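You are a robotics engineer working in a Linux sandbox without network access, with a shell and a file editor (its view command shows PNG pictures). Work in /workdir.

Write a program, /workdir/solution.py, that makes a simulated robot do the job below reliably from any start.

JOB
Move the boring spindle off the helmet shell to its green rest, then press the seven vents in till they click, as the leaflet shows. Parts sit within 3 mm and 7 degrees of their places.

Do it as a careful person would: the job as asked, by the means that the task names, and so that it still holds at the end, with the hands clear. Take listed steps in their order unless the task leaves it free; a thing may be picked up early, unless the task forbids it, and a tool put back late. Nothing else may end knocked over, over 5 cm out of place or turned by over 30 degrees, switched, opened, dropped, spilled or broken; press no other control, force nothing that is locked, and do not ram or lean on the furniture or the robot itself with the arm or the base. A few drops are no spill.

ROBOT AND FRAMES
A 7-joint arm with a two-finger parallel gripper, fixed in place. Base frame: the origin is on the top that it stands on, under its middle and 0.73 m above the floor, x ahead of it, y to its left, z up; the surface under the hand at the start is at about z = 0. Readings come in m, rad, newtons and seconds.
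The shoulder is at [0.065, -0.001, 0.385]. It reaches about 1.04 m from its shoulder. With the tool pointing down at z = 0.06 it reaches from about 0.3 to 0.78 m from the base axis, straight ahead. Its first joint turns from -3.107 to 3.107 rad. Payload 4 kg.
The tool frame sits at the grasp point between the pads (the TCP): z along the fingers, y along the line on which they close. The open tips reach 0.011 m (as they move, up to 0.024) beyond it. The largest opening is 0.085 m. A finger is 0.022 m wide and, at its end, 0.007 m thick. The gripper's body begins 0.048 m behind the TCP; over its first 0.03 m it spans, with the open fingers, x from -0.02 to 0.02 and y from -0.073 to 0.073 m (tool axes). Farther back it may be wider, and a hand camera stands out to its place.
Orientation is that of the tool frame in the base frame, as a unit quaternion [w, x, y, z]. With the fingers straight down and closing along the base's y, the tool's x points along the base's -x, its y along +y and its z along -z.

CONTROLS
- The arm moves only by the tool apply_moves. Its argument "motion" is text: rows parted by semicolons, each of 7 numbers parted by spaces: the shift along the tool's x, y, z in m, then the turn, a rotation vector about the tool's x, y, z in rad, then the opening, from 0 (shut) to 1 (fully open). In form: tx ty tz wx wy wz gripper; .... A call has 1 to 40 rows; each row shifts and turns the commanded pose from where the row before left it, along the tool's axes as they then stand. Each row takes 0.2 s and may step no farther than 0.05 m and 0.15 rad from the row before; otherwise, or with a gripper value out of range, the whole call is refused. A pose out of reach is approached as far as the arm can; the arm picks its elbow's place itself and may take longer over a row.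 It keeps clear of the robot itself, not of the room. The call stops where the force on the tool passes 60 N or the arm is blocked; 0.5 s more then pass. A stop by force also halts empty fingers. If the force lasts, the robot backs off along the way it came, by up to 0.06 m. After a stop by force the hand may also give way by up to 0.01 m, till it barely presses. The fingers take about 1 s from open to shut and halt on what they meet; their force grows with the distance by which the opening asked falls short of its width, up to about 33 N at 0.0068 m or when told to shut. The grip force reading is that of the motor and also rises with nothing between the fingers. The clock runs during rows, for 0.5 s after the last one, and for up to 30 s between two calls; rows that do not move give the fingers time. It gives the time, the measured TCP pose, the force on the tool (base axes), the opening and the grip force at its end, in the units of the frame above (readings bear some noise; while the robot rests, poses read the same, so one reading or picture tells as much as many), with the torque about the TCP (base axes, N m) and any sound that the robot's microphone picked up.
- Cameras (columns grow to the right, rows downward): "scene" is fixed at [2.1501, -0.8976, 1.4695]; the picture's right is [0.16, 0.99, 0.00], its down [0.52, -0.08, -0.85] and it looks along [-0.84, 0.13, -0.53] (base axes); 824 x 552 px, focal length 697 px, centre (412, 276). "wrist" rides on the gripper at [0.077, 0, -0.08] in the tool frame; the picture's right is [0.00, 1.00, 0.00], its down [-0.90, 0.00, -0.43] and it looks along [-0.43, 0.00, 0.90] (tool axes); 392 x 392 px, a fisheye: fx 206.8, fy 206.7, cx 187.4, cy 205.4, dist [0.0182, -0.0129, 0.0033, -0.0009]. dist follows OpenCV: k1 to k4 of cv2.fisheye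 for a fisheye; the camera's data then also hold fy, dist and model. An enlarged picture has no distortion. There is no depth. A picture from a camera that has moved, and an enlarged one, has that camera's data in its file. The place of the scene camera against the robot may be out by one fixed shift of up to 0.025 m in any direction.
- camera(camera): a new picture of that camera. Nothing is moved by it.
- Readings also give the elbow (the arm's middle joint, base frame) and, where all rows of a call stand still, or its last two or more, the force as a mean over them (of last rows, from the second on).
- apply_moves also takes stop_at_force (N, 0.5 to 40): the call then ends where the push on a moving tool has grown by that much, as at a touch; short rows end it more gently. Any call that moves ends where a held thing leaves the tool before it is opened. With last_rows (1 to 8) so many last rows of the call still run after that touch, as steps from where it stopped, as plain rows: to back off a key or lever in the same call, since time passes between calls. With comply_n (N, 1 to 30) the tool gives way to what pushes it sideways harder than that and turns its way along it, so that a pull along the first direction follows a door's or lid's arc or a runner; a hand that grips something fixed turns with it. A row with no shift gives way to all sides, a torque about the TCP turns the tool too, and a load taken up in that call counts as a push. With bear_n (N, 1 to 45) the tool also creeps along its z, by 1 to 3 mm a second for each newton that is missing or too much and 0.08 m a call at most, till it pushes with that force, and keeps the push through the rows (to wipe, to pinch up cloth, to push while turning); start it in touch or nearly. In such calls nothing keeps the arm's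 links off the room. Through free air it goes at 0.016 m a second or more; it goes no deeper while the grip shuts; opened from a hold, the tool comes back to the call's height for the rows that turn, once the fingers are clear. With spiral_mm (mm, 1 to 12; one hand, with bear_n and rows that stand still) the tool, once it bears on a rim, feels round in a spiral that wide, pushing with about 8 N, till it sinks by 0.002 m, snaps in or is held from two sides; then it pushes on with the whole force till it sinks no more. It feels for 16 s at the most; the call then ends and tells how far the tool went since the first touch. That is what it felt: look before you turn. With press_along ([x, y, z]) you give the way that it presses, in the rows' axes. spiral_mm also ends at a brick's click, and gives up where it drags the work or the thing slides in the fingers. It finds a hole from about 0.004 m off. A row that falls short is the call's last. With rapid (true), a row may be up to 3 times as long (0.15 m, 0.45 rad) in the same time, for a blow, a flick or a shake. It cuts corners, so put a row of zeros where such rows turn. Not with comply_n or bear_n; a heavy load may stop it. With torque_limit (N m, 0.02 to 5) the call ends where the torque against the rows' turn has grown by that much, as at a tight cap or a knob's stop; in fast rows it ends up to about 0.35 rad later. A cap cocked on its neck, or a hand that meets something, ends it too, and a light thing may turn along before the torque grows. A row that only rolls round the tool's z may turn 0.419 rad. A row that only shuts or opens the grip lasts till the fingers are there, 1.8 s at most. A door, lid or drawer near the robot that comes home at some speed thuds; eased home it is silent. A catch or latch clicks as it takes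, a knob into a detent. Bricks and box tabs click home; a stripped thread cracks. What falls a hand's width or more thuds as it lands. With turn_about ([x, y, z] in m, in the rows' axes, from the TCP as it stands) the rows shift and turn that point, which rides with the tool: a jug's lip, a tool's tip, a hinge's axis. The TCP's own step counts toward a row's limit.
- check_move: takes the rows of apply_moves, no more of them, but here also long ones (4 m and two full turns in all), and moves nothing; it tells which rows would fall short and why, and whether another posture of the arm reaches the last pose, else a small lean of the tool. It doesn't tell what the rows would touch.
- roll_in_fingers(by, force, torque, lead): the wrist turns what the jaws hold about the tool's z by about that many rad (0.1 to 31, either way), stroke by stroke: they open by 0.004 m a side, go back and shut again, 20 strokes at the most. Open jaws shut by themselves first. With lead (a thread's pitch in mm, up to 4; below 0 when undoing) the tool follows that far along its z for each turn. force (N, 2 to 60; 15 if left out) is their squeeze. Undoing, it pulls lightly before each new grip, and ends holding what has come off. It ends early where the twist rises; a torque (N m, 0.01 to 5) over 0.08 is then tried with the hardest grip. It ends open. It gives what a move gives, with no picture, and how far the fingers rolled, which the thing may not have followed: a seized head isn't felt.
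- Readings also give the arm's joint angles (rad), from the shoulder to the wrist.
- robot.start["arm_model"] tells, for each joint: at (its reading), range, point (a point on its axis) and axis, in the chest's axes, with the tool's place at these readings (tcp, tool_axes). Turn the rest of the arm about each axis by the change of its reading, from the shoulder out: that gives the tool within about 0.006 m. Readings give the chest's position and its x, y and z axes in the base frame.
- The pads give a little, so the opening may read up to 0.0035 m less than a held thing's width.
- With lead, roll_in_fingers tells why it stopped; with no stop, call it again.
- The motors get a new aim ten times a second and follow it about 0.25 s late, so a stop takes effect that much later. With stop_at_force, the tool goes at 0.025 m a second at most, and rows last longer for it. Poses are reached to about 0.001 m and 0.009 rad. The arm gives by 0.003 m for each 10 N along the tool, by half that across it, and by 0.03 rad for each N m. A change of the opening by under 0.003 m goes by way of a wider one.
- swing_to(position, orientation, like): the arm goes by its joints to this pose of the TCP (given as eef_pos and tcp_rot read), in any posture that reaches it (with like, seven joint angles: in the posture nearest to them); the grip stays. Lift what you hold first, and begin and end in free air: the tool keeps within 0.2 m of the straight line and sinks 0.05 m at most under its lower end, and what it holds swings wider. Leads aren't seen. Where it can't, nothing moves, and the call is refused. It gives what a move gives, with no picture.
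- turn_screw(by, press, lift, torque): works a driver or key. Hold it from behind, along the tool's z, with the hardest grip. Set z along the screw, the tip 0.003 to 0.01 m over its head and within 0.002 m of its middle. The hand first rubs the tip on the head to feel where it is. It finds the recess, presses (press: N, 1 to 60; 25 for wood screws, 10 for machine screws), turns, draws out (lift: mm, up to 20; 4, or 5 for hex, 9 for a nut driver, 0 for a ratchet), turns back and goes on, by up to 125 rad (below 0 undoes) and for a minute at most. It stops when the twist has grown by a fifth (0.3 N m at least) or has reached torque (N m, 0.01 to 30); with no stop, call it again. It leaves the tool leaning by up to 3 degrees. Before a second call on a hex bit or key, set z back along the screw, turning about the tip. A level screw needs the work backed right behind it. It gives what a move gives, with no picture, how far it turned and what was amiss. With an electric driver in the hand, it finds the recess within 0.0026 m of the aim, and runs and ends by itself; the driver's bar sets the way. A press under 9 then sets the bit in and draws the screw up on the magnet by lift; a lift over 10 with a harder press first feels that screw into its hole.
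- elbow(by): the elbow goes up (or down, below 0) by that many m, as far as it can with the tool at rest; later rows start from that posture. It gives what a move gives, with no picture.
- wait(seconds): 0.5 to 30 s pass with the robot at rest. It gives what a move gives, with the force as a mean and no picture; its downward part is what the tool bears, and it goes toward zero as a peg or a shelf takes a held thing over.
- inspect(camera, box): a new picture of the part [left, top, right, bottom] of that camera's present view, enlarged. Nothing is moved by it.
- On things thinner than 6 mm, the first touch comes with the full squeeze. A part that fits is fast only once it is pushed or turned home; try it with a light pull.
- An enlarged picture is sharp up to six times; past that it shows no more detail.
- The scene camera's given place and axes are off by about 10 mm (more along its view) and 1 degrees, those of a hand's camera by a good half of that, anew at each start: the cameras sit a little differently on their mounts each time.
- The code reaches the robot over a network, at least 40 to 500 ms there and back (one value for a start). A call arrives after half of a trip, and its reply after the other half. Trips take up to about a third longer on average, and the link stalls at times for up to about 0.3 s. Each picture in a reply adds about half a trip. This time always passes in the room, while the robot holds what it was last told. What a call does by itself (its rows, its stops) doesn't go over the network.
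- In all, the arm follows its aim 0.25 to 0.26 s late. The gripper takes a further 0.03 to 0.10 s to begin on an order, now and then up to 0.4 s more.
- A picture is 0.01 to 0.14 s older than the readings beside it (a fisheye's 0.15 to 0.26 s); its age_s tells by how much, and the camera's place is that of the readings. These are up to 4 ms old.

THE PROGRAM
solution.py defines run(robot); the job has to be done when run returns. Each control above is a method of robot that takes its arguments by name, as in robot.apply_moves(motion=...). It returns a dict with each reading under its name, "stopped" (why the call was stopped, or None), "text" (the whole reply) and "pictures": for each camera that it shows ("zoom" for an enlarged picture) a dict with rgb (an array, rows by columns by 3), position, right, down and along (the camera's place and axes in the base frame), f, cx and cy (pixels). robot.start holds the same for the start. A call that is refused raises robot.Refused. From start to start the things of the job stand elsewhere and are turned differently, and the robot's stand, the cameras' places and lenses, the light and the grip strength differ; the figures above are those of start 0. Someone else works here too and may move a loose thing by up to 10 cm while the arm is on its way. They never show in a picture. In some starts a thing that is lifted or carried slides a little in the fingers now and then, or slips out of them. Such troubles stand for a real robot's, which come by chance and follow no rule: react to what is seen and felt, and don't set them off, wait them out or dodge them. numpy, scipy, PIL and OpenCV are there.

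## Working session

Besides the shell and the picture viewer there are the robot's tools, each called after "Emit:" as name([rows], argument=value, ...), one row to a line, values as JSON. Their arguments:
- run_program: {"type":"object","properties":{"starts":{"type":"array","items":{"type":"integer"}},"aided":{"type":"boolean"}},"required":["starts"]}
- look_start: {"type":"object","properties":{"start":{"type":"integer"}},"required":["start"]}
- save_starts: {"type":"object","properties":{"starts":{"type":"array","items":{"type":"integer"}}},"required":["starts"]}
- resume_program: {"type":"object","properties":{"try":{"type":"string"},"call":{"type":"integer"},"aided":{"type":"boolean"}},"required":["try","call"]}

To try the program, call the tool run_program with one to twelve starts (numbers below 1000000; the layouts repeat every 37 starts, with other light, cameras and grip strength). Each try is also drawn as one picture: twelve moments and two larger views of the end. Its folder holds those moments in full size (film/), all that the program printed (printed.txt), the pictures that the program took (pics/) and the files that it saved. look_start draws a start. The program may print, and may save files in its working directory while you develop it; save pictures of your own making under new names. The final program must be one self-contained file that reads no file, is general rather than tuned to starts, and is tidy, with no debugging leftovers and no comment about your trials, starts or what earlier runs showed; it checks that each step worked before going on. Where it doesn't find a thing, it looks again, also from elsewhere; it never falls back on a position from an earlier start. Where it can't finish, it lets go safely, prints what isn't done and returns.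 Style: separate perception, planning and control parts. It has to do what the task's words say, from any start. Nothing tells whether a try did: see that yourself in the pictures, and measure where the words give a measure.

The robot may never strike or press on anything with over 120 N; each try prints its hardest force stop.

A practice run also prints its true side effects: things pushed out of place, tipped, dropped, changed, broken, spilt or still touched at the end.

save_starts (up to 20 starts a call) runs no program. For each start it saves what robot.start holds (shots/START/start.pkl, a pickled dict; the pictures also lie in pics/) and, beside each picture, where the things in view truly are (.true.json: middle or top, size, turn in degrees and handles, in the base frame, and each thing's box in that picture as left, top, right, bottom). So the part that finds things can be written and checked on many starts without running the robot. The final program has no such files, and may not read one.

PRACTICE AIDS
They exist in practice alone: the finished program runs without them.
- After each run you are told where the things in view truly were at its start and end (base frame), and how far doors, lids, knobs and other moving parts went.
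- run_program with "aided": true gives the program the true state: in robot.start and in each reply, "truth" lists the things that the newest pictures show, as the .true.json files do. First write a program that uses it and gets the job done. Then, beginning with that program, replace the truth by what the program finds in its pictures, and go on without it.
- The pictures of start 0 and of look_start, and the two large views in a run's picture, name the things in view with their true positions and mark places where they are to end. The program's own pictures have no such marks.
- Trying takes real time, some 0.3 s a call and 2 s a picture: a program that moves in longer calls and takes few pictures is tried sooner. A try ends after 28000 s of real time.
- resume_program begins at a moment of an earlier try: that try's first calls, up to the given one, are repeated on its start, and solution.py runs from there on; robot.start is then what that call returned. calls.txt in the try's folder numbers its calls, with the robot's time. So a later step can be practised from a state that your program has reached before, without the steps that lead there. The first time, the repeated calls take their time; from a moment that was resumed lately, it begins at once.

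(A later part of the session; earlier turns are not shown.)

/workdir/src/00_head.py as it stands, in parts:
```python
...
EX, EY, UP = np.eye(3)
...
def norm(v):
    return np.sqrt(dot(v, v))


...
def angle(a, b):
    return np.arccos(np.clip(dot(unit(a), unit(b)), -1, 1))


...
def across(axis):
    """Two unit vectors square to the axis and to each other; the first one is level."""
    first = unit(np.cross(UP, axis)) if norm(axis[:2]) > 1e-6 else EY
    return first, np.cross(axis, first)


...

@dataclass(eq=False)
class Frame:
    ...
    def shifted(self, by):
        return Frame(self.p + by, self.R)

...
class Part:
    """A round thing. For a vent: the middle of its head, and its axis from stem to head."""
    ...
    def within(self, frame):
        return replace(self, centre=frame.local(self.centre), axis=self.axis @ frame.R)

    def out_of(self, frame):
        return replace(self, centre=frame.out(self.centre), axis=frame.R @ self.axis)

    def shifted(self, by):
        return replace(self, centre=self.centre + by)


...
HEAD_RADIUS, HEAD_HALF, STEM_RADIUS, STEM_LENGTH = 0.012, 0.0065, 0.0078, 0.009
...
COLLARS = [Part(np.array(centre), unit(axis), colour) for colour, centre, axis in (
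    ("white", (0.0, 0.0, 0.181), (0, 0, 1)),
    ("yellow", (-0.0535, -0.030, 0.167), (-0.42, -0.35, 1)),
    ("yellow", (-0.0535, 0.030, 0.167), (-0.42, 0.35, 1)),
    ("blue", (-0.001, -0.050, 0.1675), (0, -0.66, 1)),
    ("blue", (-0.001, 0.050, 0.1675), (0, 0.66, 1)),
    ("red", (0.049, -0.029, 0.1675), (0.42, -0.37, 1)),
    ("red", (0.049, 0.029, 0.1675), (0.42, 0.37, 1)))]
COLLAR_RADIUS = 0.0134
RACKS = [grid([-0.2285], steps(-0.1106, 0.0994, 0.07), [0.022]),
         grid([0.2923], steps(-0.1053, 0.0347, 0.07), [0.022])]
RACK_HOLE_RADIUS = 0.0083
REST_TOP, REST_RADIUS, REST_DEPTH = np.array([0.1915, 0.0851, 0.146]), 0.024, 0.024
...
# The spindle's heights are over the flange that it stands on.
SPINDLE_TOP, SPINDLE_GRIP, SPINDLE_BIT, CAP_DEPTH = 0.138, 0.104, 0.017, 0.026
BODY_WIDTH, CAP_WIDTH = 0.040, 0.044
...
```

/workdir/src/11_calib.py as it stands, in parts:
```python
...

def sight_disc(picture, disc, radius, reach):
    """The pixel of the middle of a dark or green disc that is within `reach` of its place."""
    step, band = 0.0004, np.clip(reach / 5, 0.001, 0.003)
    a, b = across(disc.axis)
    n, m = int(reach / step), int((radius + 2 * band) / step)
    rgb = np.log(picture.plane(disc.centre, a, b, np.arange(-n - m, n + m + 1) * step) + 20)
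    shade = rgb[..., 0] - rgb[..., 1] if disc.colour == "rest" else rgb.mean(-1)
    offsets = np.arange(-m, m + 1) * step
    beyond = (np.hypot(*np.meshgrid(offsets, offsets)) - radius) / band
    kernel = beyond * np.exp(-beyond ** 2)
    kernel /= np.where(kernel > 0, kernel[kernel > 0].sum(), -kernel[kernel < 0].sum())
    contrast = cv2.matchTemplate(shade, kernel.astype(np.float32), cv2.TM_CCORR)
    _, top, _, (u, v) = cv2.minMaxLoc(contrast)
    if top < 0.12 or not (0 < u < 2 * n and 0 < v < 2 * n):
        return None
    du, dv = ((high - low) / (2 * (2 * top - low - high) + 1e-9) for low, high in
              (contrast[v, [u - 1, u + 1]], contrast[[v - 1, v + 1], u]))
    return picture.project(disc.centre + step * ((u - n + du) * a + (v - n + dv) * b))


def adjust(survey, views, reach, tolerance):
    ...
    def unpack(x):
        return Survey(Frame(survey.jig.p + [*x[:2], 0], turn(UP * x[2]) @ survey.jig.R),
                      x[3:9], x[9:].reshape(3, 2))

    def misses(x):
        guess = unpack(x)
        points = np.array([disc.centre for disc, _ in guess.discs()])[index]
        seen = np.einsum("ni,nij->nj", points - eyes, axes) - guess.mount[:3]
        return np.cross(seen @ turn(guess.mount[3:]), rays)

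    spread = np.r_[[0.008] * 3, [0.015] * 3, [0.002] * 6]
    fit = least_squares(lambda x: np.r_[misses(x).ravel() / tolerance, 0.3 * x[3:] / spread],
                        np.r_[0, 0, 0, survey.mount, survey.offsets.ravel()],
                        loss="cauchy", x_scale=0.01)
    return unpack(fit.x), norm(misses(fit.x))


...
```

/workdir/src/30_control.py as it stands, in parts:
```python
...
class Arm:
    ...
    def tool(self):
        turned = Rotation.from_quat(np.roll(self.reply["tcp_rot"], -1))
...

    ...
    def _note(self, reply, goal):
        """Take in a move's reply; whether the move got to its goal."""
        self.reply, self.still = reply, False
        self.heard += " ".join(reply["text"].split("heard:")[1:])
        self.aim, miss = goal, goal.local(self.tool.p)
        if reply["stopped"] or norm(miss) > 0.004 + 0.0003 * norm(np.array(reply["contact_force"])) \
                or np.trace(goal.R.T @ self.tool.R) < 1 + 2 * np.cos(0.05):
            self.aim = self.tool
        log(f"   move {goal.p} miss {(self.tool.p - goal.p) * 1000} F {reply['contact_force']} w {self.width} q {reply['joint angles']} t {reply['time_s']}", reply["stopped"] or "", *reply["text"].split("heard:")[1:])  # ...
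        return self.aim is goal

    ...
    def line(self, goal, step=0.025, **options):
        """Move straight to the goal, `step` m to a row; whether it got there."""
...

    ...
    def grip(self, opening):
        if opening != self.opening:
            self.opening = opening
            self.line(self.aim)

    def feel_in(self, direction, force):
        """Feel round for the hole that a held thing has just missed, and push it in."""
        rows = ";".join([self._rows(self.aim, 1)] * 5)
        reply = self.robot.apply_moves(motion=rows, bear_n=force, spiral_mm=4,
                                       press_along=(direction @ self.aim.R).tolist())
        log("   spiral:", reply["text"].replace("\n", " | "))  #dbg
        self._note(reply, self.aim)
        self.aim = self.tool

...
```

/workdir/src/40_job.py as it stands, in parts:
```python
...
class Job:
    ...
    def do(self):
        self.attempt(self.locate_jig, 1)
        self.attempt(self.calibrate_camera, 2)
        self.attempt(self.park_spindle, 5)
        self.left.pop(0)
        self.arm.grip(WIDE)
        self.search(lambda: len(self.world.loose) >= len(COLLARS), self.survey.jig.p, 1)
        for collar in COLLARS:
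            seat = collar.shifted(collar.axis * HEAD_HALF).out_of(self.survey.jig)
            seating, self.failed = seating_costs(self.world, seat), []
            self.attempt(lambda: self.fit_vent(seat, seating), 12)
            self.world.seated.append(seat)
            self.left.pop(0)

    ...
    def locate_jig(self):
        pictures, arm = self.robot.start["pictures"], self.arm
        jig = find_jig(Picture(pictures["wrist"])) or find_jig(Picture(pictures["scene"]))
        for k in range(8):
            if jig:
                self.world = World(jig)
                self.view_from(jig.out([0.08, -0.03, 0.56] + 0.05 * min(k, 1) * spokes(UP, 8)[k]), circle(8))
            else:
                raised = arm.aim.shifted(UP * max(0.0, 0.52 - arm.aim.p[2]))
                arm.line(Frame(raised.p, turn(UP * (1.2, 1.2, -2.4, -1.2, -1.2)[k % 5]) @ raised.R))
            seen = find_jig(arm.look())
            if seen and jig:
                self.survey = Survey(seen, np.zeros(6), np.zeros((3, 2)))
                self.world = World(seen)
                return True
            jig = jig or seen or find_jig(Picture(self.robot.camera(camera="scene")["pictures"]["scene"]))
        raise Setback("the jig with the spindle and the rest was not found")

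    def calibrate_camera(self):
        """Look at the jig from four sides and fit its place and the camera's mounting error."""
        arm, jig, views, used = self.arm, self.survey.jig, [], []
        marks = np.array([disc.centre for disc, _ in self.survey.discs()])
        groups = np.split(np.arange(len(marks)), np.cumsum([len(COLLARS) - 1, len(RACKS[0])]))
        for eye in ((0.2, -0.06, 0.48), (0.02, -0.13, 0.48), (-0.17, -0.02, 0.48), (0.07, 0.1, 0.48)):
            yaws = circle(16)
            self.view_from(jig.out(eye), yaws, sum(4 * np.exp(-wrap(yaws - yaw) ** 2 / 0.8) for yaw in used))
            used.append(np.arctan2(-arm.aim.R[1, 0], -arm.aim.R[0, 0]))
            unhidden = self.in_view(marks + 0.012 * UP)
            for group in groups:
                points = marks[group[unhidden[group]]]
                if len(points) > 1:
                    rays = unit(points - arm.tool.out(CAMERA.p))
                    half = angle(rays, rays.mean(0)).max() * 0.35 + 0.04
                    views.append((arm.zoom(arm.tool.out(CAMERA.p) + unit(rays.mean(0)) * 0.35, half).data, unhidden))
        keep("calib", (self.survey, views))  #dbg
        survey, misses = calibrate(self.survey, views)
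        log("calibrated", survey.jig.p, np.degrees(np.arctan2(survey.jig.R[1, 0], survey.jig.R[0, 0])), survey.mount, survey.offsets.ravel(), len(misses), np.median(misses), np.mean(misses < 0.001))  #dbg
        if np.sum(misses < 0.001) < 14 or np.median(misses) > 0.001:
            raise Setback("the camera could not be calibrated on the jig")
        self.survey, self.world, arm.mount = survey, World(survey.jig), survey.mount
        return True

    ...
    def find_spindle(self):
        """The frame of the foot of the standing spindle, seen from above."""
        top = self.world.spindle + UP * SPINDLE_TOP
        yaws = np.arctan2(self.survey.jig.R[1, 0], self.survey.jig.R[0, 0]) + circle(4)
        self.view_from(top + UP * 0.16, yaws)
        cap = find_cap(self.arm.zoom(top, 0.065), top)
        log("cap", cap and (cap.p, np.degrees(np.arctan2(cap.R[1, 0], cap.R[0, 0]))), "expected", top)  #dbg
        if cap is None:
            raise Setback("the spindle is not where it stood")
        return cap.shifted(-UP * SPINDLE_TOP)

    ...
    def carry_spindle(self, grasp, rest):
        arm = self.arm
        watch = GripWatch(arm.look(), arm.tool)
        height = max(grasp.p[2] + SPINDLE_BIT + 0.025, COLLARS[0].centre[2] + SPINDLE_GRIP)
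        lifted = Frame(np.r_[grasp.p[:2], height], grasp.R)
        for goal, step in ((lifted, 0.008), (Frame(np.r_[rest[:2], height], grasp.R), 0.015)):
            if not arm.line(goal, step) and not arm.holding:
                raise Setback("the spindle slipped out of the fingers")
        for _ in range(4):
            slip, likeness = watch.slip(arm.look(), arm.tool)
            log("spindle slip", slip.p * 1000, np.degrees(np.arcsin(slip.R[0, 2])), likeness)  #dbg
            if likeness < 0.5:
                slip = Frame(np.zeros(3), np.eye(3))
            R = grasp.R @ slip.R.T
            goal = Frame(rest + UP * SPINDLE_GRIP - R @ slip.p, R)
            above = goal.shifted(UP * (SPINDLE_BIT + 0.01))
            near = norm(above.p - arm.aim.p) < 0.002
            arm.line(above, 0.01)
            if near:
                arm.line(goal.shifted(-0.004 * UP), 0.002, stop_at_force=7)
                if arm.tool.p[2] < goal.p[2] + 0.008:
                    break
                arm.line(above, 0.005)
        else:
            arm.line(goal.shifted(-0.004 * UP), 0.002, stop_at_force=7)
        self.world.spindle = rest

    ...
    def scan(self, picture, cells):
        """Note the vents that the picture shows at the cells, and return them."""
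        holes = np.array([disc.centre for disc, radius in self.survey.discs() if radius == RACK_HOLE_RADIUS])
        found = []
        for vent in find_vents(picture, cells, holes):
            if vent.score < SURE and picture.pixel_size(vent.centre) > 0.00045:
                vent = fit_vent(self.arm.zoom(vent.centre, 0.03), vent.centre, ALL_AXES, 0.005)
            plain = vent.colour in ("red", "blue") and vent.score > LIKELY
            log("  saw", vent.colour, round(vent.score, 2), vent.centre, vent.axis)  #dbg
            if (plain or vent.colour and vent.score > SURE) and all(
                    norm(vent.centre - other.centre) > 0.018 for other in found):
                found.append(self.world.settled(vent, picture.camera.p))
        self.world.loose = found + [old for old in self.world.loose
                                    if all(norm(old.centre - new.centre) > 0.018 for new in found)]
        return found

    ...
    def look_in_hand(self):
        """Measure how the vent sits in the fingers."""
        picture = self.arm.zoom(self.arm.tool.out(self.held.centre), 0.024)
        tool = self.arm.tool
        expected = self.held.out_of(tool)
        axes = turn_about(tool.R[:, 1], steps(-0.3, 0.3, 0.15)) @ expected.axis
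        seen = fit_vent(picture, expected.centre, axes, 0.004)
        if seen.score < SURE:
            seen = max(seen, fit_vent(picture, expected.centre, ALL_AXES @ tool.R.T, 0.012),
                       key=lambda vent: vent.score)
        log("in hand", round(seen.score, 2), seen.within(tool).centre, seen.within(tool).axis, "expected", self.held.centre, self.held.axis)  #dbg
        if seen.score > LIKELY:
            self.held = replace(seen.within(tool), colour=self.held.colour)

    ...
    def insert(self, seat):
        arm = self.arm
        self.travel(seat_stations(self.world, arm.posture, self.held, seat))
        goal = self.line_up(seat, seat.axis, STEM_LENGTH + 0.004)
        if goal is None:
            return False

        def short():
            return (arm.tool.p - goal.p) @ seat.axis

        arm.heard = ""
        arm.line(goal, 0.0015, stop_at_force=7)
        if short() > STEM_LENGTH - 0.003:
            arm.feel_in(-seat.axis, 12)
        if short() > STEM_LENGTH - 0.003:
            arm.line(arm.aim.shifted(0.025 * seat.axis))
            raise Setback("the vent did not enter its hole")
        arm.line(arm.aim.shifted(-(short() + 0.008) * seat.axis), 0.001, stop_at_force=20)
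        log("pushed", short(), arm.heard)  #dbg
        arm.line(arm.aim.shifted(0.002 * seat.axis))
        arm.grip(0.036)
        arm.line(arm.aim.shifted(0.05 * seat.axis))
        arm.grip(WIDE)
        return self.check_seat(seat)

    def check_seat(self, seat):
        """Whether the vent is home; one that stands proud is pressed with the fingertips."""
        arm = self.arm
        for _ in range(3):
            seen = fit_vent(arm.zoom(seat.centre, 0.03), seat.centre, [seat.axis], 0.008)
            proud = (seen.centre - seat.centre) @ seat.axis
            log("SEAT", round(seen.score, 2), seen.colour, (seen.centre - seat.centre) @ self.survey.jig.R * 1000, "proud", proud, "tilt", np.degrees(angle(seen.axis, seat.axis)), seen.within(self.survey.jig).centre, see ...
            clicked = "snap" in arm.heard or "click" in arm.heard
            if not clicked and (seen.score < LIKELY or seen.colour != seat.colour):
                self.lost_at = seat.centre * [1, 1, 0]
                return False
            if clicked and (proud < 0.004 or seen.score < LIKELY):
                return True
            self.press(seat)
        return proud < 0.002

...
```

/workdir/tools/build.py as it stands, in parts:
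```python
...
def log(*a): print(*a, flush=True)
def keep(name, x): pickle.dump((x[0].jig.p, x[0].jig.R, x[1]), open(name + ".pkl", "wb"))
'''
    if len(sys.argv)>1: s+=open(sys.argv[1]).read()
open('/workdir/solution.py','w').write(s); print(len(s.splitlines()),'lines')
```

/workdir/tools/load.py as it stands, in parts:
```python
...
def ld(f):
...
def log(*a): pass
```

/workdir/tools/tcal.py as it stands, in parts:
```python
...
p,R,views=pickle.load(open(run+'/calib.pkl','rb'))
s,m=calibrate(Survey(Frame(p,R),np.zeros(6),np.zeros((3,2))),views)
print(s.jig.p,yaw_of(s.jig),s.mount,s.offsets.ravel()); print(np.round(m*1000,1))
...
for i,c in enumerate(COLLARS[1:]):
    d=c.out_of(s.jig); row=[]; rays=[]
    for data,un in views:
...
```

```bash
cd /workdir; python - <<'EOF'
p='src/00_head.py'; s=open(p).read()
s=s.replace('''    ("yellow", (-0.0535, -0.030, 0.167), (-0.42, -0.35, 1)),
    ("yellow", (-0.0535, 0.030, 0.167), (-0.42, 0.35, 1)),
    ("blue", (-0.001, -0.050, 0.1675), (0, -0.66, 1)),
    ("blue", (-0.001, 0.050, 0.1675), (0, 0.66, 1)),
    ("red", (0.049, -0.029, 0.1675), (0.42, -0.37, 1)),
    ("red", (0.049, 0.029, 0.1675), (0.42, 0.37, 1)))]''','''    ("yellow", (-0.0552, -0.0318, 0.1664), (-0.42, -0.35, 1)),
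    ("yellow", (-0.0530, 0.0303, 0.1665), (-0.42, 0.35, 1)),
    ("blue", (-0.0005, -0.0493, 0.1668), (0, -0.68, 1)),
    ("blue", (-0.0005, 0.0519, 0.1665), (0, 0.64, 1)),
    ("red", (0.0488, -0.0288, 0.1668), (0.44, -0.39, 1)),
    ("red", (0.0542, 0.0308, 0.1670), (0.46, 0.32, 1)))]''')
s=s.replace('0.138, 0.104, 0.017, 0.026','0.138, 0.120, 0.017, 0.026')
open(p,'w').write(s)

p='src/11_calib.py'; s=open(p).read()
i=s.index('@dataclass'); j=s.index('def sight_disc')
s='''# The round marks that the camera is calibrated on, in groups that are fixed to each other:
# (marks, their radius, how far the group may stand from its drawn place).
MARKS = [([collar], COLLAR_RADIUS, 0.002) for collar in COLLARS[1:]]
MARKS += [([Part(hole, UP) for hole in holes], RACK_HOLE_RADIUS, 0.002) for holes in RACKS]
MARKS += [([Part(REST_TOP, UP, "green")], REST_RADIUS, 0.002)]


@dataclass
class Survey:
    """What is known of the fixed things: the jig's frame, the camera's mounting error, and how
    far each group of marks stands from its drawn place."""
    jig: Frame
    mount: np.ndarray
    offsets: np.ndarray

    def discs(self):
        """The marks in the base frame, with their radii."""
        return [(mark.shifted(offset @ across(mark.axis)).out_of(self.jig), radius)
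                for (marks, radius, _), offset in zip(MARKS, self.offsets) for mark in marks]

    def collars(self):
        return [COLLARS[0].out_of(self.jig)] + [disc for disc, _ in self.discs()[:len(COLLARS) - 1]]

    def rest(self):
        return self.discs()[-1][0].centre


'''+s[j:]
s=s.replace('disc.colour == "rest"','disc.colour == "green"')
s=s.replace('x[9:].reshape(3, 2)','x[9:].reshape(-1, 2)')
s=s.replace('[0.015] * 3, [0.002] * 6]','[0.015] * 3, np.repeat([play for _, _, play in MARKS], 2)]')
open(p,'w').write(s)

p='src/40_job.py'; s=open(p).read()
s=s.replace('np.zeros((3, 2))','np.zeros((len(MARKS), 2))')
s=s.replace('''        for collar in COLLARS:
            seat = collar.shifted(collar.axis * HEAD_HALF).out_of(self.survey.jig)
''','''        for collar in self.survey.collars():
            seat = collar.shifted(collar.axis * HEAD_HALF)
''')
s=s.replace('''        if np.sum(misses < 0.001) < 14''','''        log("collars", np.array([c.within(survey.jig).centre for c in survey.collars()[1:]]).ravel() * 1000, "truth", true_thing("spindle"))  #dbg
        if np.sum(misses < 0.001) < 14''')
s=s.replace('arm.line(goal.shifted(-0.004 * UP), 0.002, stop_at_force=7)','arm.line(goal.shifted(-0.012 * UP), 0.002, stop_at_force=7)')
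s=s.replace('''        arm.line(arm.aim.shifted(0.002 * seat.axis))
        arm.grip(0.036)''','''        arm.line(arm.tool)
        arm.grip(0.036)''')
s=s.replace('''            if likeness < 0.5:''','''            log("   true spindle", true_thing("spindle"), arm.tool.p)  #dbg
            if likeness < 0.5:''')
s=s.replace('''        if cap is None:''','''        log("   true spindle", true_thing("spindle"))  #dbg
        if cap is None:''')
s=s.replace('''vent.centre, vent.axis)  #dbg
            if (plain''','''vent.centre, vent.axis, true_error(vent))  #dbg
            if (plain''')
s=s.replace('''"expected", self.held.centre, self.held.axis)  #dbg''','''"expected", self.held.centre, self.held.axis, true_error(seen, tool))  #dbg''')
s=s.replace('''seen.within(self.survey.jig).axis, arm.heard)  #dbg''','''seen.within(self.survey.jig).axis, arm.heard[:8], true_error(seat, self.survey.jig))  #dbg''')
open(p,'w').write(s)

p='src/30_control.py'; s=open(p).read()
s=s.replace('''            self.opening = opening
            self.line(self.aim)
''','''            self.opening, aim = opening, self.aim
            self.line(aim)
            self.aim = self.aim if self.reply["stopped"] else aim
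''')
s=s.replace("""reply["stopped"] or "", *reply["text"].split("heard:")[1:])""","""(reply["stopped"] or "")[:60], *[h.split("\\n")[0] for h in reply["text"].split("heard:")[1:]])""")
s=s.replace('''self.heard += " ".join(reply["text"].split("heard:")[1:])''','''self.heard += reply["text"].partition("heard:")[2].partition("\\n")[0]''')
s=s.replace('''reply["text"].replace("\\n", " | "))''','''reply["text"].partition("first touch")[2][:30])''')
open(p,'w').write(s)

p='tools/build.py'; s=open(p).read()
s=s.replace('''open(name + ".pkl", "wb"))
''','''open(name + ".pkl", "wb"))
TRUTH = {"all": []}
class Spy:
    def __init__(self, robot): self.__dict__["r"] = robot
    def __getattr__(self, name):
        f = getattr(self.r, name)
        if not callable(f) or name == "Refused": return f
        def call(**k):
            reply = f(**k)
            if reply.get("truth") and name in ("camera", "inspect"): TRUTH["all"] = reply["truth"]
            if "heard" in reply["text"] and name == "wait": log("   heard while waiting", reply["text"].partition("heard")[2][:30])
            return reply
        return call
def true_thing(name): return [(t["centre"], t["yaw"], t["tilt"]) for t in TRUTH["all"] if name in t["name"]]
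def true_error(vent, frame=None):
    best = None
    for t in TRUTH["all"]:
        if t["name"].endswith(" vent"):
            a, y = np.radians(t["tilt"]), np.radians(t["yaw"])
            axis = np.array([np.sin(a) * np.cos(y), np.sin(a) * np.sin(y), np.cos(a)])
            d = vent.centre - 0.0045 * vent.axis - np.array(t["centre"])
            if best is None or norm(d) < best[0]: best = (norm(d), d if frame is None else d @ frame.R, t, axis)
    if best is None: return ""
    return f"| true {best[2]['name'][:3]} err {np.round(best[1] * 1000, 1)} tilt {best[2]['tilt']} (mine {np.degrees(angle(vent.axis, UP)):.0f}) yaw {best[2]['yaw']}"
plain_run = run
def run(robot):
    plain_run(Spy(robot))
''')
open(p,'w').write(s)
p='tools/tcal.py'; s=open(p).read()
s=s.replace('np.zeros((3,2))','np.zeros((len(MARKS),2))').replace("d=c.out_of(s.jig);","d=s.collars()[i+1];")
open(p,'w').write(s)
EOF
cat >> tools/load.py <<'EOF'
def true_error(*a): return ''
EOF
python tools/tcal.py 10; python tools/build.py; python -c "import solution"
```

```text
[0.4523 0.0098 0.    ] -44.898547359530056 [ 0.0038  0.0065  0.0065  0.0043  0.0047 -0.009 ] [ 0.0001  0.0005  0.0004  0.0009 -0.0003  0.0002 -0.      0.0003 -0.0002  0.0007  0.0001  0.0012  0.001  -0.0006  0.0004  0.0002  0.0004  0.0003]
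[0.  0.  0.1 0.  0.  0.  0.  0.  0.  0.1 0.1 0.  0.  0.1 0.  0.1 0.1 0.  0.  0.  0.1 0.1 0.1 0. ]
1 yellow [-54.7714 -31.5548 166.6021] model [-55.2 -31.8 166.4] res [np.float64(0.02), np.float64(0.02), np.float64(0.01)]
2 1
3 blue [ -0.9062 -49.3486 167.3363] model [ -0.5 -49.3 166.8] res [np.float64(0.08), np.float64(0.08)]
4 1
5 red [ 48.1774 -28.4852 167.2112] model [ 48.8 -28.8 166.8] res [np.float64(0.02), np.float64(0.02)]
6 1
1601 lines
```

Emit:
run_program(starts=[3,2,5,10], aided=true)

```text
start 3: the program ran to its end; ended at 447 s after 311 calls; force stops 0; side effects: none; picture: runs/011_start3/film.png
truly, at the start (base frame, m): boring spindle middle [0.264, 0.327, 0.242], turned 0.0 degrees; red vent middle [0.237, 0.126, 0.012], turned 166.0 degrees; blue vent middle [0.451, 0.092, 0.011], turned 23.0 degrees; yellow vent middle [0.24, 0.526, 0.011], turned 172.0 degrees; yellow vent middle [0.537, 0.46, 0.021], turned 92.0 degrees; blue vent middle [0.071, 0.322, 0.021], turned 107.0 degrees; red vent middle [0.559, 0.117, 0.011], turned -18.0 degrees; white vent middle [-0.024, 0.467, 0.021], turned 59.0 degrees; helmet shell jig middle [0.298, 0.328, 0.095], turned 0.0 degrees
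truly, at the end (base frame, m): boring spindle middle [0.455, 0.413, 0.206], turned 0.0 degrees; red vent middle [0.237, 0.126, 0.012], turned 166.0 degrees; blue vent middle [0.444, 0.097, 0.012], turned -135.0 degrees; blue vent middle [0.071, 0.322, 0.021], turned 107.0 degrees; red vent middle [0.559, 0.117, 0.011], turned -18.0 degrees; white vent middle [0.264, 0.327, 0.183], turned 10.0 degrees; shell vent kit board middle [0.28, 0.323, 0.011], turned 0.0 degrees; helmet shell jig middle [0.298, 0.328, 0.095], turned 0.0 degrees
  route 2
   refused [-0.0854  0.5286  0.1834  1.9819  1.4718 -0.5     0.0862] it found no way there; nothing moved
  route 2
   refused [-0.0567  0.5341  0.1834  1.8349  1.7106 -0.5448 -0.0756] it found no way there; nothing moved
  route 2
   refused [-0.0864  0.5529  0.1834  2.1225  1.1911 -0.5505  0.278 ] it found no way there; nothing moved
  route 2
   refused [-0.0124  0.5586  0.1834  1.6857  1.8848 -0.6397 -0.1734] it found no way there; nothing moved
  route 2
   refused [-0.1504  0.5277  0.1834  1.9455  1.5638 -0.5041  0.0403] it found no way there; nothing moved
  route 2
   refused [-0.1659  0.5432  0.1834  2.0877  1.2925 -0.5189  0.2327] it found no way there; nothing moved
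  route 2
   refused [-0.113   0.5385  0.1834  1.7994  1.7798 -0.5684 -0.1018] it found no way there; nothing moved
  route 2
   refused [-0.086   0.5579  0.2174  2.0655  2.2202 -0.4227 -0.9487] it found no way there; nothing moved
SETBACK no free way to go
  route 2
   refused [-0.0854  0.5286  0.1834  1.9819  1.4718 -0.5     0.0862] it found no way there; nothing moved
  route 2
   refused [-0.0567  0.5341  0.1834  1.8349  1.7106 -0.5448 -0.0756] it found no way there; nothing moved
  route 2
   refused [-0.0864  0.5529  0.1834  2.1225  1.1911 -0.5505  0.278 ] it found no way there; nothing moved
  route 2
   refused [-0.0124  0.5586  0.1834  1.6857  1.8848 -0.6397 -0.1734] it found no way there; nothing moved
  route 2
   refused [-0.1504  0.5277  0.1834  1.9455  1.5638 -0.5041  0.0403] it found no way there; nothing moved
  route 2
   refused [-0.1659  0.5432  0.1834  2.0877  1.2925 -0.5189  0.2327] it found no way there; nothing moved
  route 2
   refused [-0.113   0.5385  0.1834  1.7994  1.7798 -0.5684 -0.1018] it found no way there; nothing moved
  route 2
   refused [-0.086   0.5579  0.2174  2.0655  2.2202 -0.4227 -0.9487] it found no way there; nothing moved
SETBACK no free way to go
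Stopped, as no free way to go. Not done: blue vent, blue vent, red vent, red vent.
   move [0.4353 0.1067 0.    ] miss [-0.8234 -0.3156 27.6   ] F [0.3, 0.2, 1.0] w 0.0237 q [0.737, 1.049, -0.01, 2.171, 1.723, 0.625, -0.134] t 443.4 stopped in row 3: the force on the tool changed by as much a
   move [0.4345 0.1064 0.0276] miss [ 0.2 -0.1 -0.1] F [-0.6, -0.6, -0.1] w 0.0437 q [0.737, 1.049, -0.01, 2.169, 1.723, 0.627, -0.134] t 444.6 
   move [0.4143 0.1266 0.0686] miss [ 0.7345 -0.3848  0.5739] F [-0.3, 0.4, -0.2] w 0.0437 q [0.787, 0.929, -0.052, 2.203, 1.527, 0.651, 0.012] t 447.3

start 2: the program ran to its end; ended at 111 s after 62 calls; force stops 0; side effects: none; picture: runs/011_start2/film.png
truly, at the start (base frame, m): boring spindle middle [0.363, 0.327, 0.242], turned 0.0 degrees; red vent middle [0.183, 0.146, 0.011], turned -15.0 degrees; blue vent middle [0.734, 0.216, 0.021], turned 133.0 degrees; yellow vent middle [0.068, 0.395, 0.021], turned 80.0 degrees; yellow vent middle [0.465, 0.145, 0.011], turned 169.0 degrees; blue vent middle [0.085, 0.311, 0.022], turned -93.0 degrees; red vent middle [0.721, 0.292, 0.021], turned -128.0 degrees; white vent middle [0.307, 0.142, 0.011], turned 120.0 degrees
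truly, at the end (base frame, m): boring spindle middle [0.863, 0.454, 0.022], turned 170.0 degrees; red vent middle [0.183, 0.146, 0.011], turned -15.0 degrees; blue vent middle [0.734, 0.216, 0.021], turned 133.0 degrees; yellow vent middle [0.068, 0.395, 0.021], turned 80.0 degrees; yellow vent middle [0.465, 0.145, 0.011], turned 169.0 degrees; blue vent middle [0.085, 0.311, 0.022], turned -93.0 degrees; red vent middle [0.721, 0.292, 0.021], turned -128.0 degrees; white vent middle [0.307, 0.142, 0.011], turned 120.0 degrees; helmet shell jig middle [0.398, 0.328, 0.095], turned 0.0 degrees; shell vent kit board middle [0.38, 0.323, 0.011], turned 0.0 degrees
44, 0.41, 0.28], 0.0, 12)] [0.5551 0.4112 0.3422]
   move [0.554  0.4131 0.2988] miss [ 0.3582 -1.106  -0.64  ] F [-0.2, 0.0, -5.0] w 0.0439 q [0.651, 0.99, -0.049, 0.613, -0.019, 1.611, 2.464] t 81.9 
spindle slip [-1.4952  0.      5.6241] -4.620522380807725 0.8511321652352578
   true spindle [([0.537, 0.411, 0.237], 0.0, 17)] [0.5543 0.412  0.2982]
   move [0.554  0.4131 0.2987] miss [ 0.2513 -0.806  -0.3263] F [-0.2, 0.3, -6.1] w 0.0439 q [0.658, 0.984, -0.044, 0.621, -0.014, 1.602, 2.461] t 85.8 
   move [0.554  0.4131 0.2597] miss [ 1.8513 -0.406   9.6737] F [0.0, 0.3, -4.4] w 0.0439 q [0.656, 1.0, -0.04, 0.682, -0.017, 1.529, 2.466] t 90.6 stopped in row 19: the force on the tool changed by as much 
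   move [0.5559 0.4127 0.2694] miss [-0.4 -0.4  0.2] F [0.9, 0.3, 0.3] w 0.085 q [0.654, 0.99, -0.042, 0.703, -0.017, 1.51, 2.468] t 92.2   thud
   move [0.5559 0.4127 0.3594] miss [-0.1 -1.6 -1.4] F [0.4, -0.1, -0.6] w 0.085 q [0.656, 0.997, -0.049, 0.407, -0.01, 1.799, 2.459] t 94.0 
  route 2
   like [ 0.6937  0.8038 -0.1396  0.632   0.0213  1.508   1.4441] off 0.050592464148009914
   move [0.5418 0.4729 0.4182] miss [-0.029  -0.45   -0.1478] F [0.1, 0.3, -0.7] w 0.085 q [0.705, 0.805, -0.089, 0.63, -0.019, 1.508, 1.463] t 98.0 
   like [0.5964 0.7436 0.     0.8941 0.     1.5038 0.9753] off 0.0076785405502514115
   move [0.5552 0.3361 0.364 ] miss [-0.1534 -0.8061  0.3   ] F [-0.6, -0.7, 0.2] w 0.085 q [0.593, 0.74, 0.002, 0.901, -0.003, 1.499, 0.983] t 100.4 
cap None expected [0.5551 0.4131 0.284 ]
   true spindle [([0.863, 0.454, 0.022], 170.0, 90)]
SETBACK the spindle is not where it stood
   move [0.5552 0.3361 0.364 ] miss [-0.2534 -0.3061  0.    ] F [0.4, -0.3, -0.6] w 0.085 q [0.593, 0.74, 0.002, 0.899, -0.003, 1.499, 0.984] t 103.5 
cap None expected [0.5551 0.4131 0.284 ]
   true spindle [([0.863, 0.454, 0.022], 170.0, 90)]
SETBACK the spindle is not where it stood
   move [0.5552 0.3361 0.364 ] miss [-0.2534 -0.3061  0.    ] F [0.7, 0.7, 0.3] w 0.085 q [0.593, 0.74, 0.002, 0.899, -0.003, 1.499, 0.984] t 106.5 
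cap None expected [0.5551 0.4131 0.284 ]
   true spindle [([0.863, 0.454, 0.022], 170.0, 90)]
SETBACK the spindle is not where it stood
Stopped, as the spindle is not where it stood. Not done: spindle to its rest, white vent, yellow vent, yellow vent, blue vent, blue vent, red vent, red vent.
   move [0.5552 0.3361 0.414 ] miss [0.1466 0.4939 0.4   ] F [0.3, 0.7, 0.5] w 0.085 q [0.593, 0.744, 0.0, 0.733, -0.002, 1.662, 0.983] t 111.2

start 5: the program ran to its end; ended at 420 s after 221 calls; force stops 0; side effects: none; picture: runs/011_start5/film.png
truly, at the start (base frame, m): boring spindle middle [0.453, 0.01, 0.242], turned -45.0 degrees; red vent middle [0.275, -0.037, 0.021], turned -52.0 degrees; blue vent middle [0.556, -0.359, 0.011], turned 158.0 degrees; yellow vent middle [0.583, 0.158, 0.012], turned 143.0 degrees; yellow vent middle [0.622, -0.293, 0.021], turned -74.0 degrees; blue vent middle [0.153, 0.162, 0.021], turned -32.0 degrees; red vent middle [0.362, -0.124, 0.021], turned -160.0 degrees; white vent middle [0.184, 0.082, 0.022], turned -156.0 degrees
truly, at the end (base frame, m): boring spindle middle [0.649, -0.065, 0.206], turned -45.0 degrees; red vent middle [0.275, -0.037, 0.021], turned -52.0 degrees; blue vent middle [0.556, -0.359, 0.011], turned 158.0 degrees; yellow vent middle [0.714, -0.091, 0.021], turned 92.0 degrees; yellow vent middle [0.39, 0.027, 0.168], turned -164.0 degrees; blue vent middle [0.153, 0.162, 0.021], turned -32.0 degrees; red vent middle [0.362, -0.124, 0.021], turned -160.0 degrees; white vent middle [0.453, 0.01, 0.183], turned 127.0 degrees; helmet shell jig middle [0.478, -0.014, 0.095], turned -45.0 degrees
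.1235  0.022 ] [ 0.0204 -0.0175  0.9996] | true red err [-1.9  0.6 -3.5] tilt 0 (mine 2) yaw -160.0
  tile [ 0.6728 -0.1577  0.028 ] 16 of 724
  saw yellow 0.64 [ 0.716  -0.0859  0.0151] [-0.0728  0.8668  0.4933] | true yel err [ 2.4  1.2 -8.1] tilt 61 (mine 60) yaw 92.0
SETBACK no yellow vent was found where it can be gripped
  tile [ 0.6124 -0.1947  0.0294] 110 of 908
  tile [ 0.4559 -0.2236  0.0215] 74 of 798
  saw red 0.67 [ 0.3601 -0.1236  0.022 ] [0.0279 0.0008 0.9996] | true red err [-2.   0.4 -3.5] tilt 0 (mine 2) yaw -160.0
  tile [ 0.6728 -0.1577  0.028 ] 16 of 724
  saw yellow 0.64 [ 0.715  -0.0864  0.0187] [-0.0829  0.8703  0.4856] | true yel err [ 1.4  0.7 -4.5] tilt 61 (mine 61) yaw 92.0
  saw yellow 0.63 [ 0.7158 -0.0861  0.0159] [-0.0724  0.8684  0.4906] | true yel err [ 2.1  1.  -7.3] tilt 61 (mine 61) yaw 92.0
SETBACK no yellow vent was found where it can be gripped
  tile [ 0.6124 -0.1947  0.0294] 110 of 908
  tile [ 0.4559 -0.2236  0.0215] 74 of 798
  saw red 0.67 [ 0.3601 -0.1235  0.0217] [ 0.0213 -0.011   0.9997] | true red err [-2.   0.5 -3.8] tilt 0 (mine 1) yaw -160.0
  tile [ 0.6728 -0.1577  0.028 ] 16 of 724
  saw yellow 0.63 [ 0.716  -0.086   0.0153] [-0.071   0.867   0.4932] | true yel err [ 2.3  1.1 -8. ] tilt 61 (mine 60) yaw 92.0
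SETBACK no yellow vent was found where it can be gripped
  tile [ 0.6124 -0.1947  0.0294] 110 of 908
  tile [ 0.4559 -0.2236  0.0215] 74 of 798
  saw red 0.67 [ 0.3602 -0.1235  0.0221] [ 0.018  -0.0119  0.9998] | true red err [-1.9  0.5 -3.4] tilt 0 (mine 1) yaw -160.0
  tile [ 0.6728 -0.1577  0.028 ] 16 of 724
  saw yellow 0.63 [ 0.7158 -0.0861  0.0158] [-0.0734  0.8676  0.4918] | true yel err [ 2.1  1.  -7.4] tilt 61 (mine 61) yaw 92.0
SETBACK no yellow vent was found where it can be gripped
  tile [ 0.6124 -0.1947  0.0294] 110 of 908
  tile [ 0.4559 -0.2236  0.0215] 74 of 798
  saw red 0.67 [ 0.3601 -0.1236  0.0221] [0.0235 0.0001 0.9997] | true red err [-2.   0.4 -3.4] tilt 0 (mine 1) yaw -160.0
  tile [ 0.6728 -0.1577  0.028 ] 16 of 724
  saw yellow 0.63 [ 0.7159 -0.086   0.0153] [-0.0693  0.8668  0.4938] | true yel err [ 2.2  1.1 -7.9] tilt 61 (mine 60) yaw 92.0
SETBACK no yellow vent was found where it can be gripped
Stopped, as no yellow vent was found where it can be gripped. Not done: yellow vent, blue vent, blue vent, red vent, red vent.
   move [ 0.5466 -0.0793  0.4969] miss [-0.0615  1.4833 -0.4585] F [0.1, -0.4, -0.1] w 0.0422 q [0.03, 0.068, 0.147, 1.628, 0.093, 0.937, -1.3] t 420.3

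start 10: the program ran to its end; ended at 313 s after 257 calls; force stops 0; side effects: none; picture: runs/011_start10/film.png
truly, at the start (base frame, m): boring spindle middle [0.488, -0.026, 0.242], turned -45.0 degrees; red vent middle [0.205, 0.033, 0.021], turned -64.0 degrees; blue vent middle [0.665, -0.218, 0.022], turned -10.0 degrees; yellow vent middle [0.267, 0.18, 0.021], turned 94.0 degrees; yellow vent middle [0.738, -0.291, 0.021], turned -93.0 degrees; blue vent middle [0.636, 0.149, 0.011], turned -37.0 degrees; red vent middle [0.465, -0.295, 0.011], turned 7.0 degrees; white vent middle [0.326, -0.094, 0.021], turned 92.0 degrees
truly, at the end (base frame, m): boring spindle middle [0.685, -0.1, 0.206], turned -45.0 degrees; blue vent middle [0.78, -0.126, 0.022], turned -7.0 degrees; blue vent middle [0.376, -0.21, 0.011], turned 167.0 degrees; red vent middle [0.465, -0.295, 0.011], turned 7.0 degrees; white vent middle [0.488, -0.026, 0.183], turned 68.0 degrees; helmet shell jig middle [0.513, -0.049, 0.095], turned -45.0 degrees; shell vent kit board middle [0.497, -0.04, 0.011], turned -45.0 degrees
 [-0.5188  0.2289 -0.3088  1.8032 -0.8562  0.1776  1.4878] it found no way there; nothing moved
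  route 1
   refused [-0.538   0.2524 -0.3088  1.766  -0.8624  0.2403  1.3856] it found no way there; nothing moved
  route 2
   refused [-0.4615  0.3269 -0.3282  1.7144 -0.7102  0.3831  1.2035] it found no way there; nothing moved
  route 2
   refused [-0.6604  0.155  -0.1369  1.7113 -1.0045  0.4023  1.2436] it found no way there; nothing moved
  route 1
   refused [-0.3105  0.2267 -0.0588  1.8451 -1.0354  0.1647  1.7795] it found no way there; nothing moved
  route 2
   refused [-0.6915  0.1807 -0.1369  1.6952 -1.0382  0.4438  1.1529] it found no way there; nothing moved
  route 2
   refused [-0.7233  0.2034 -0.1369  1.6902 -1.0765  0.474   1.0664] it found no way there; nothing moved
  route 2
   refused [-0.7551  0.2223 -0.1369  1.6965 -1.1188  0.4931  0.984 ] it found no way there; nothing moved
SETBACK no free way to go
  route 1
   refused [-0.5188  0.2289 -0.3088  1.8032 -0.8562  0.1776  1.4878] it found no way there; nothing moved
  route 1
   refused [-0.538   0.2524 -0.3088  1.766  -0.8624  0.2403  1.3856] it found no way there; nothing moved
  route 2
   refused [-0.4615  0.3269 -0.3282  1.7144 -0.7102  0.3831  1.2035] it found no way there; nothing moved
  route 2
   refused [-0.6604  0.155  -0.1369  1.7113 -1.0045  0.4023  1.2436] it found no way there; nothing moved
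  route 1
   refused [-0.3105  0.2267 -0.0588  1.8451 -1.0354  0.1647  1.7795] it found no way there; nothing moved
  route 2
   refused [-0.6915  0.1807 -0.1369  1.6952 -1.0382  0.4438  1.1529] it found no way there; nothing moved
  route 2
   refused [-0.7233  0.2034 -0.1369  1.6902 -1.0765  0.474   1.0664] it found no way there; nothing moved
  route 2
   refused [-0.7551  0.2223 -0.1369  1.6965 -1.1188  0.4931  0.984 ] it found no way there; nothing moved
SETBACK no free way to go
Stopped, as no free way to go. Not done: blue vent, blue vent, red vent, red vent.
   move [ 0.6924 -0.096   0.    ] miss [  0.7044   1.6971 300.5   ] F [-0.1, -0.6, 0.9] w 0.0235 q [-0.445, 1.182, -0.52, 2.168, 0.017, -1.81, 0.623] t 309.4 stopped in row 27: the force on the tool changed by as much 
   move [ 0.6931 -0.0943  0.3005] miss [ 0.   0.  -0.1] F [-0.4, -0.4, 0.9] w 0.0437 q [-0.445, 1.182, -0.52, 2.168, 0.017, -1.81, 0.623] t 310.4   thud
   move [ 0.6448 -0.0819  0.2963] miss [-0.9432 -0.3013 -0.6178] F [-0.3, -0.6, 0.2] w 0.0437 q [-0.417, 1.225, -0.501, 2.313, 0.023, -2.004, 0.62] t 313.1
```

```bash
cd /workdir; grep -v "^   like\|route" runs/011_start2/printed.txt | cut -c1-260 | sed -n 7,45p; for s in 3 5 10; do grep -E "^(calibrated|collars|cap|spindle slip|   true spindle)" runs/011_start$s/printed.txt | cut -c1-300; done
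```

```text
collars [-54.6437 -31.5579 166.7184 -52.4385  29.5261 167.0067  -0.4754 -49.2339 166.845    0.1131  51.983  166.4469  48.6114 -28.3447 167.0606  53.93    30.2446 167.3019] truth [([0.363, 0.327, 0.242], 0.0, 0)]
   move [0.4401 0.3278 0.399 ] miss [ 0.3264 -0.3723  0.2   ] F [-0.5, -0.4, 0.0] w 0.0851 q [0.712, 0.469, 0.01, 1.265, -0.007, 1.403, 2.44] t 38.4 
cap (array([0.3633, 0.3273, 0.319 ]), np.float64(0.0)) expected [0.3631 0.3277 0.319 ]
   true spindle [([0.363, 0.327, 0.242], 0.0, 0)]
   move [0.3633 0.3273 0.391 ] miss [-0.2736 -0.1049 -0.2   ] F [0.2, 0.2, 0.0] w 0.0851 q [0.834, 0.34, 0.021, 1.491, -0.009, 1.306, 2.33] t 42.0 
   move [0.3633 0.3273 0.301 ] miss [ 1.5264 -0.1049  0.    ] F [-0.3, 0.0, 0.0] w 0.0851 q [0.841, 0.426, 0.035, 1.669, -0.019, 1.045, 2.342] t 46.9 
   move [0.3633 0.3273 0.301 ] miss [ 1.5264 -0.3049  0.2   ] F [0.2, -0.8, -0.2] w 0.044 q [0.841, 0.426, 0.035, 1.67, -0.019, 1.044, 2.344] t 49.2 
   move [0.3633 0.3273 0.343 ] miss [-0.0736  0.2951 -2.8   ] F [0.5, -0.7, -5.7] w 0.0428 q [0.841, 0.384, 0.026, 1.597, -0.01, 1.161, 2.33] t 53.7 
   move [0.5551 0.4131 0.343 ] miss [-135.486  -60.306    3.6  ] F [0.5, -0.3, -0.5] w 0.0 q [0.784, 0.504, 0.019, 1.381, -0.01, 1.253, 2.381] t 55.7 stopped in row 6: the held thing left the tool; the commande
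SETBACK the spindle slipped out of the fingers
   move [0.4403 0.3274 0.399 ] miss [ 0.4264 -0.2723  0.6   ] F [-0.1, -1.0, -0.2] w 0.0 q [0.714, 0.468, 0.014, 1.265, -0.009, 1.401, 2.445] t 57.2 
cap (array([0.3913, 0.3489, 0.319 ]), np.float64(89.99999999999999)) expected [0.3633 0.3273 0.319 ]
   true spindle [([0.378, 0.338, 0.244], -1.0, 16)]
   move [0.4403 0.3274 0.399 ] miss [ 0.1264 -0.3723  0.1   ] F [-0.9, -0.8, 0.4] w 0.0847 q [0.716, 0.469, 0.016, 1.265, -0.009, 1.403, 2.443] t 61.4 
   move [0.3913 0.3489 0.391 ] miss [0.0264 0.0951 0.1   ] F [0.4, 0.3, 0.0] w 0.0847 q [0.801, 0.422, -0.014, 1.365, 0.007, 1.347, 2.33] t 62.8 
   move [0.3913 0.3489 0.301 ] miss [-1.3736 -0.4049  0.2   ] F [-1.1, -0.3, -0.6] w 0.0847 q [0.785, 0.496, -0.035, 1.553, 0.017, 1.091, 2.32] t 67.6 
   move [0.3913 0.3489 0.301 ] miss [-0.9736 -3.2049  0.3   ] F [-0.1, -5.0, 1.5] w 0.0489 q [0.796, 0.504, -0.03, 1.536, 0.031, 1.119, 2.307] t 69.8 
   move [0.3913 0.3489 0.343 ] miss [-0.7736 -0.4049  0.1   ] F [-0.2, -0.2, -5.7] w 0.0439 q [0.801, 0.459, -0.01, 1.468, 0.005, 1.216, 2.33] t 73.7 
   move [0.5551 0.4131 0.343 ] miss [-0.086 -2.006 -0.9  ] F [0.2, -0.3, -5.3] w 0.0439 q [0.686, 0.901, -0.017, 0.653, 0.014, 1.59, 2.447] t 77.1 
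spindle slip [-1.5777  0.      5.719 ] -5.285946298156826 0.8696333790888594
   true spindle [([0.544, 0.41, 0.28], 0.0, 12)] [0.5551 0.4112 0.3422]
   move [0.554  0.4131 0.2988] miss [ 0.3582 -1.106  -0.64  ] F [-0.2, 0.0, -5.0] w 0.0439 q [0.651, 0.99, -0.049, 0.613, -0.019, 1.611, 2.464] t 81.9 
spindle slip [-1.4952  0.      5.6241] -4.620522380807725 0.8511321652352578
   true spindle [([0.537, 0.411, 0.237], 0.0, 17)] [0.5543 0.412  0.2982]
   move [0.554  0.4131 0.2987] miss [ 0.2513 -0.806  -0.3263] F [-0.2, 0.3, -6.1] w 0.0439 q [0.658, 0.984, -0.044, 0.621, -0.014, 1.602, 2.461] t 85.8 
   move [0.554  0.4131 0.2597] miss [ 1.8513 -0.406   9.6737] F [0.0, 0.3, -4.4] w 0.0439 q [0.656, 1.0, -0.04, 0.682, -0.017, 1.529, 2.466] t 90.6 stopped in row 19: the force on the tool changed by as much 
   move [0.5559 0.4127 0.2694] miss [-0.4 -0.4  0.2] F [0.9, 0.3, 0.3] w 0.085 q [0.654, 0.99, -0.042, 0.703, -0.017, 1.51, 2.468] t 92.2   thud
   move [0.5559 0.4127 0.3594] miss [-0.1 -1.6 -1.4] F [0.4, -0.1, -0.6] w 0.085 q [0.656, 0.997, -0.049, 0.407, -0.01, 1.799, 2.459] t 94.0 
   move [0.5418 0.4729 0.4182] miss [-0.029  -0.45   -0.1478] F [0.1, 0.3, -0.7] w 0.085 q [0.705, 0.805, -0.089, 0.63, -0.019, 1.508, 1.463] t 98.0 
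   move [0.5552 0.3361 0.364 ] miss [-0.1534 -0.8061  0.3   ] F [-0.6, -0.7, 0.2] w 0.085 q [0.593, 0.74, 0.002, 0.901, -0.003, 1.499, 0.983] t 100.4 
cap None expected [0.5551 0.4131 0.284 ]
   true spindle [([0.863, 0.454, 0.022], 170.0, 90)]
SETBACK the spindle is not where it stood
   move [0.5552 0.3361 0.364 ] miss [-0.2534 -0.3061  0.    ] F [0.4, -0.3, -0.6] w 0.085 q [0.593, 0.74, 0.002, 0.899, -0.003, 1.499, 0.984] t 103.5 
cap None expected [0.5551 0.4131 0.284 ]
   true spindle [([0.863, 0.454, 0.022], 170.0, 90)]
SETBACK the spindle is not where it stood
   move [0.5552 0.3361 0.364 ] miss [-0.2534 -0.3061  0.    ] F [0.7, 0.7, 0.3] w 0.085 q [0.593, 0.74, 0.002, 0.899, -0.003, 1.499, 0.984] t 106.5 
cap None expected [0.5551 0.4131 0.284 ]
calibrated [0.2643 0.3271 0.    ] -0.07662116784759772 [ 0.0024  0.0054 -0.0062  0.0083 -0.0024 -0.0073] [-0.0002 -0.0003  0.0009  0.0004 -0.0009 -0.0001  0.0006  0.0002  0.     -0.0048  0.0006  0.0017  0.0009  0.      0.0008  0.0007 -0.0002 -0.    ] 23 4.110297725596561e-05 1.0
collars [-55.5103 -31.839  166.256  -53.3411  29.3623 166.6849  -1.3568 -49.4231 166.7163  -1.1464  51.6951 166.6311  51.9214 -31.5123 164.3688  52.6547  30.4244 167.8311] truth [([0.264, 0.327, 0.242], 0.0, 0)]
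cap (array([0.2641, 0.3265, 0.319 ]), np.float64(89.99999999999999)) expected [0.2643 0.3271 0.319 ]
   true spindle [([0.264, 0.327, 0.242], 0.0, 0)]
spindle slip [-2.6077  0.      7.8663] 0.8050896654601174 0.7689818954987238
   true spindle [([0.457, 0.413, 0.281], 0.0, 0)] [0.4575 0.4133 0.3432]
spindle slip [-4.4373  0.     10.0746] 1.1408268427532184 0.7801792102614306
   true spindle [([0.457, 0.412, 0.24], 0.0, 1)] [0.4591 0.4118 0.3022]
spindle slip [-3.7319  0.      9.4202] 0.6729509963200262 0.7816079675040768
   true spindle [([0.459, 0.412, 0.241], 0.0, 1)] [0.4602 0.4128 0.3037]
cap (array([0.4559, 0.4121, 0.284 ]), np.float64(89.99999999999999)) expected [0.4559 0.4117 0.284 ]
   true spindle [([0.455, 0.413, 0.206], 0.0, 0)]
calibrated [0.4527 0.0114 0.    ] -45.03111385466022 [-0.0029  0.0032 -0.0039 -0.0027  0.001   0.0059] [ 0.0007  0.0007  0.0003  0.0016  0.0005 -0.0001 -0.0006  0.0005  0.      0.0001 -0.0006  0.0006  0.001  -0.0009  0.0005 -0.0003 -0.0001 -0.001 ] 31 0.00015780406438687923 1.0
collars [-54.3068 -31.9508 166.7224 -52.1265  29.1289 167.2767  -0.0227 -49.399  166.7327   0.1248  51.4913 166.7615  48.7832 -28.7233 166.8373  54.1123  30.0491 167.2806] truth [([0.453, 0.01, 0.242], -45.0, 0)]
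cap (array([0.4531, 0.0096, 0.319 ]), np.float64(45.00000000000001)) expected [0.4527 0.0114 0.319 ]
   true spindle [([0.453, 0.01, 0.242], -45.0, 0)]
spindle slip [-0.2453  0.      0.2008] 0.11415212806876639 0.6899172921113471
   true spindle [([0.647, -0.066, 0.286], -45.0, 0)] [ 0.646  -0.0651  0.3425]
spindle slip [ 0.4899  0.     -0.7431] 0.03661815625116741 0.6934452648490682
   true spindle [([0.648, -0.065, 0.237], -45.0, 0)] [ 0.6476 -0.0649  0.2934]
cap (array([ 0.6495, -0.0646,  0.284 ]), np.float64(45.00000000000001)) expected [ 0.6488 -0.0647  0.284 ]
   true spindle [([0.649, -0.065, 0.206], -45.0, 0)]
calibrated [ 0.4882 -0.0248  0.    ] -44.97433329170879 [-0.0027  0.0028 -0.0023 -0.0024 -0.0074  0.0112] [ 0.0002  0.0002  0.0007  0.0011 -0.      0.     -0.0003  0.0007 -0.0004  0.0005 -0.0005  0.0011  0.0009 -0.0006  0.0001  0.0002 -0.0005 -0.0002] 36 0.00012511588343395706 1.0
collars [-54.9261 -31.88   166.4871 -52.7127  29.1007 167.0404  -0.5488 -49.2641 166.8244  -0.2486  51.2888 166.8912  48.2247 -28.8202 167.0453  53.7043  29.8521 167.5314] truth [([0.488, -0.026, 0.242], -45.0, 0)]
cap (array([ 0.4874, -0.026 ,  0.319 ]), np.float64(45.00000000000001)) expected [ 0.4882 -0.0248  0.319 ]
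   true spindle [([0.488, -0.026, 0.242], -45.0, 0)]
spindle slip [0.7707 0.     1.5165] -0.7783214989520325 0.5870120913557924
   true spindle [([0.684, -0.101, 0.284], -45.0, 0)] [ 0.6834 -0.1014  0.3423]
spindle slip [1.4661 0.     0.3884] -0.9404500529718439 0.5885938655743888
   true spindle [([0.684, -0.101, 0.236], -45.0, 0)] [ 0.6829 -0.1022  0.2939]
cap (array([ 0.6838, -0.1007,  0.284 ]), np.float64(45.00000000000001)) expected [ 0.6836 -0.1005  0.284 ]
   true spindle [([0.684, -0.1, 0.206], -45.0, 0)]
```

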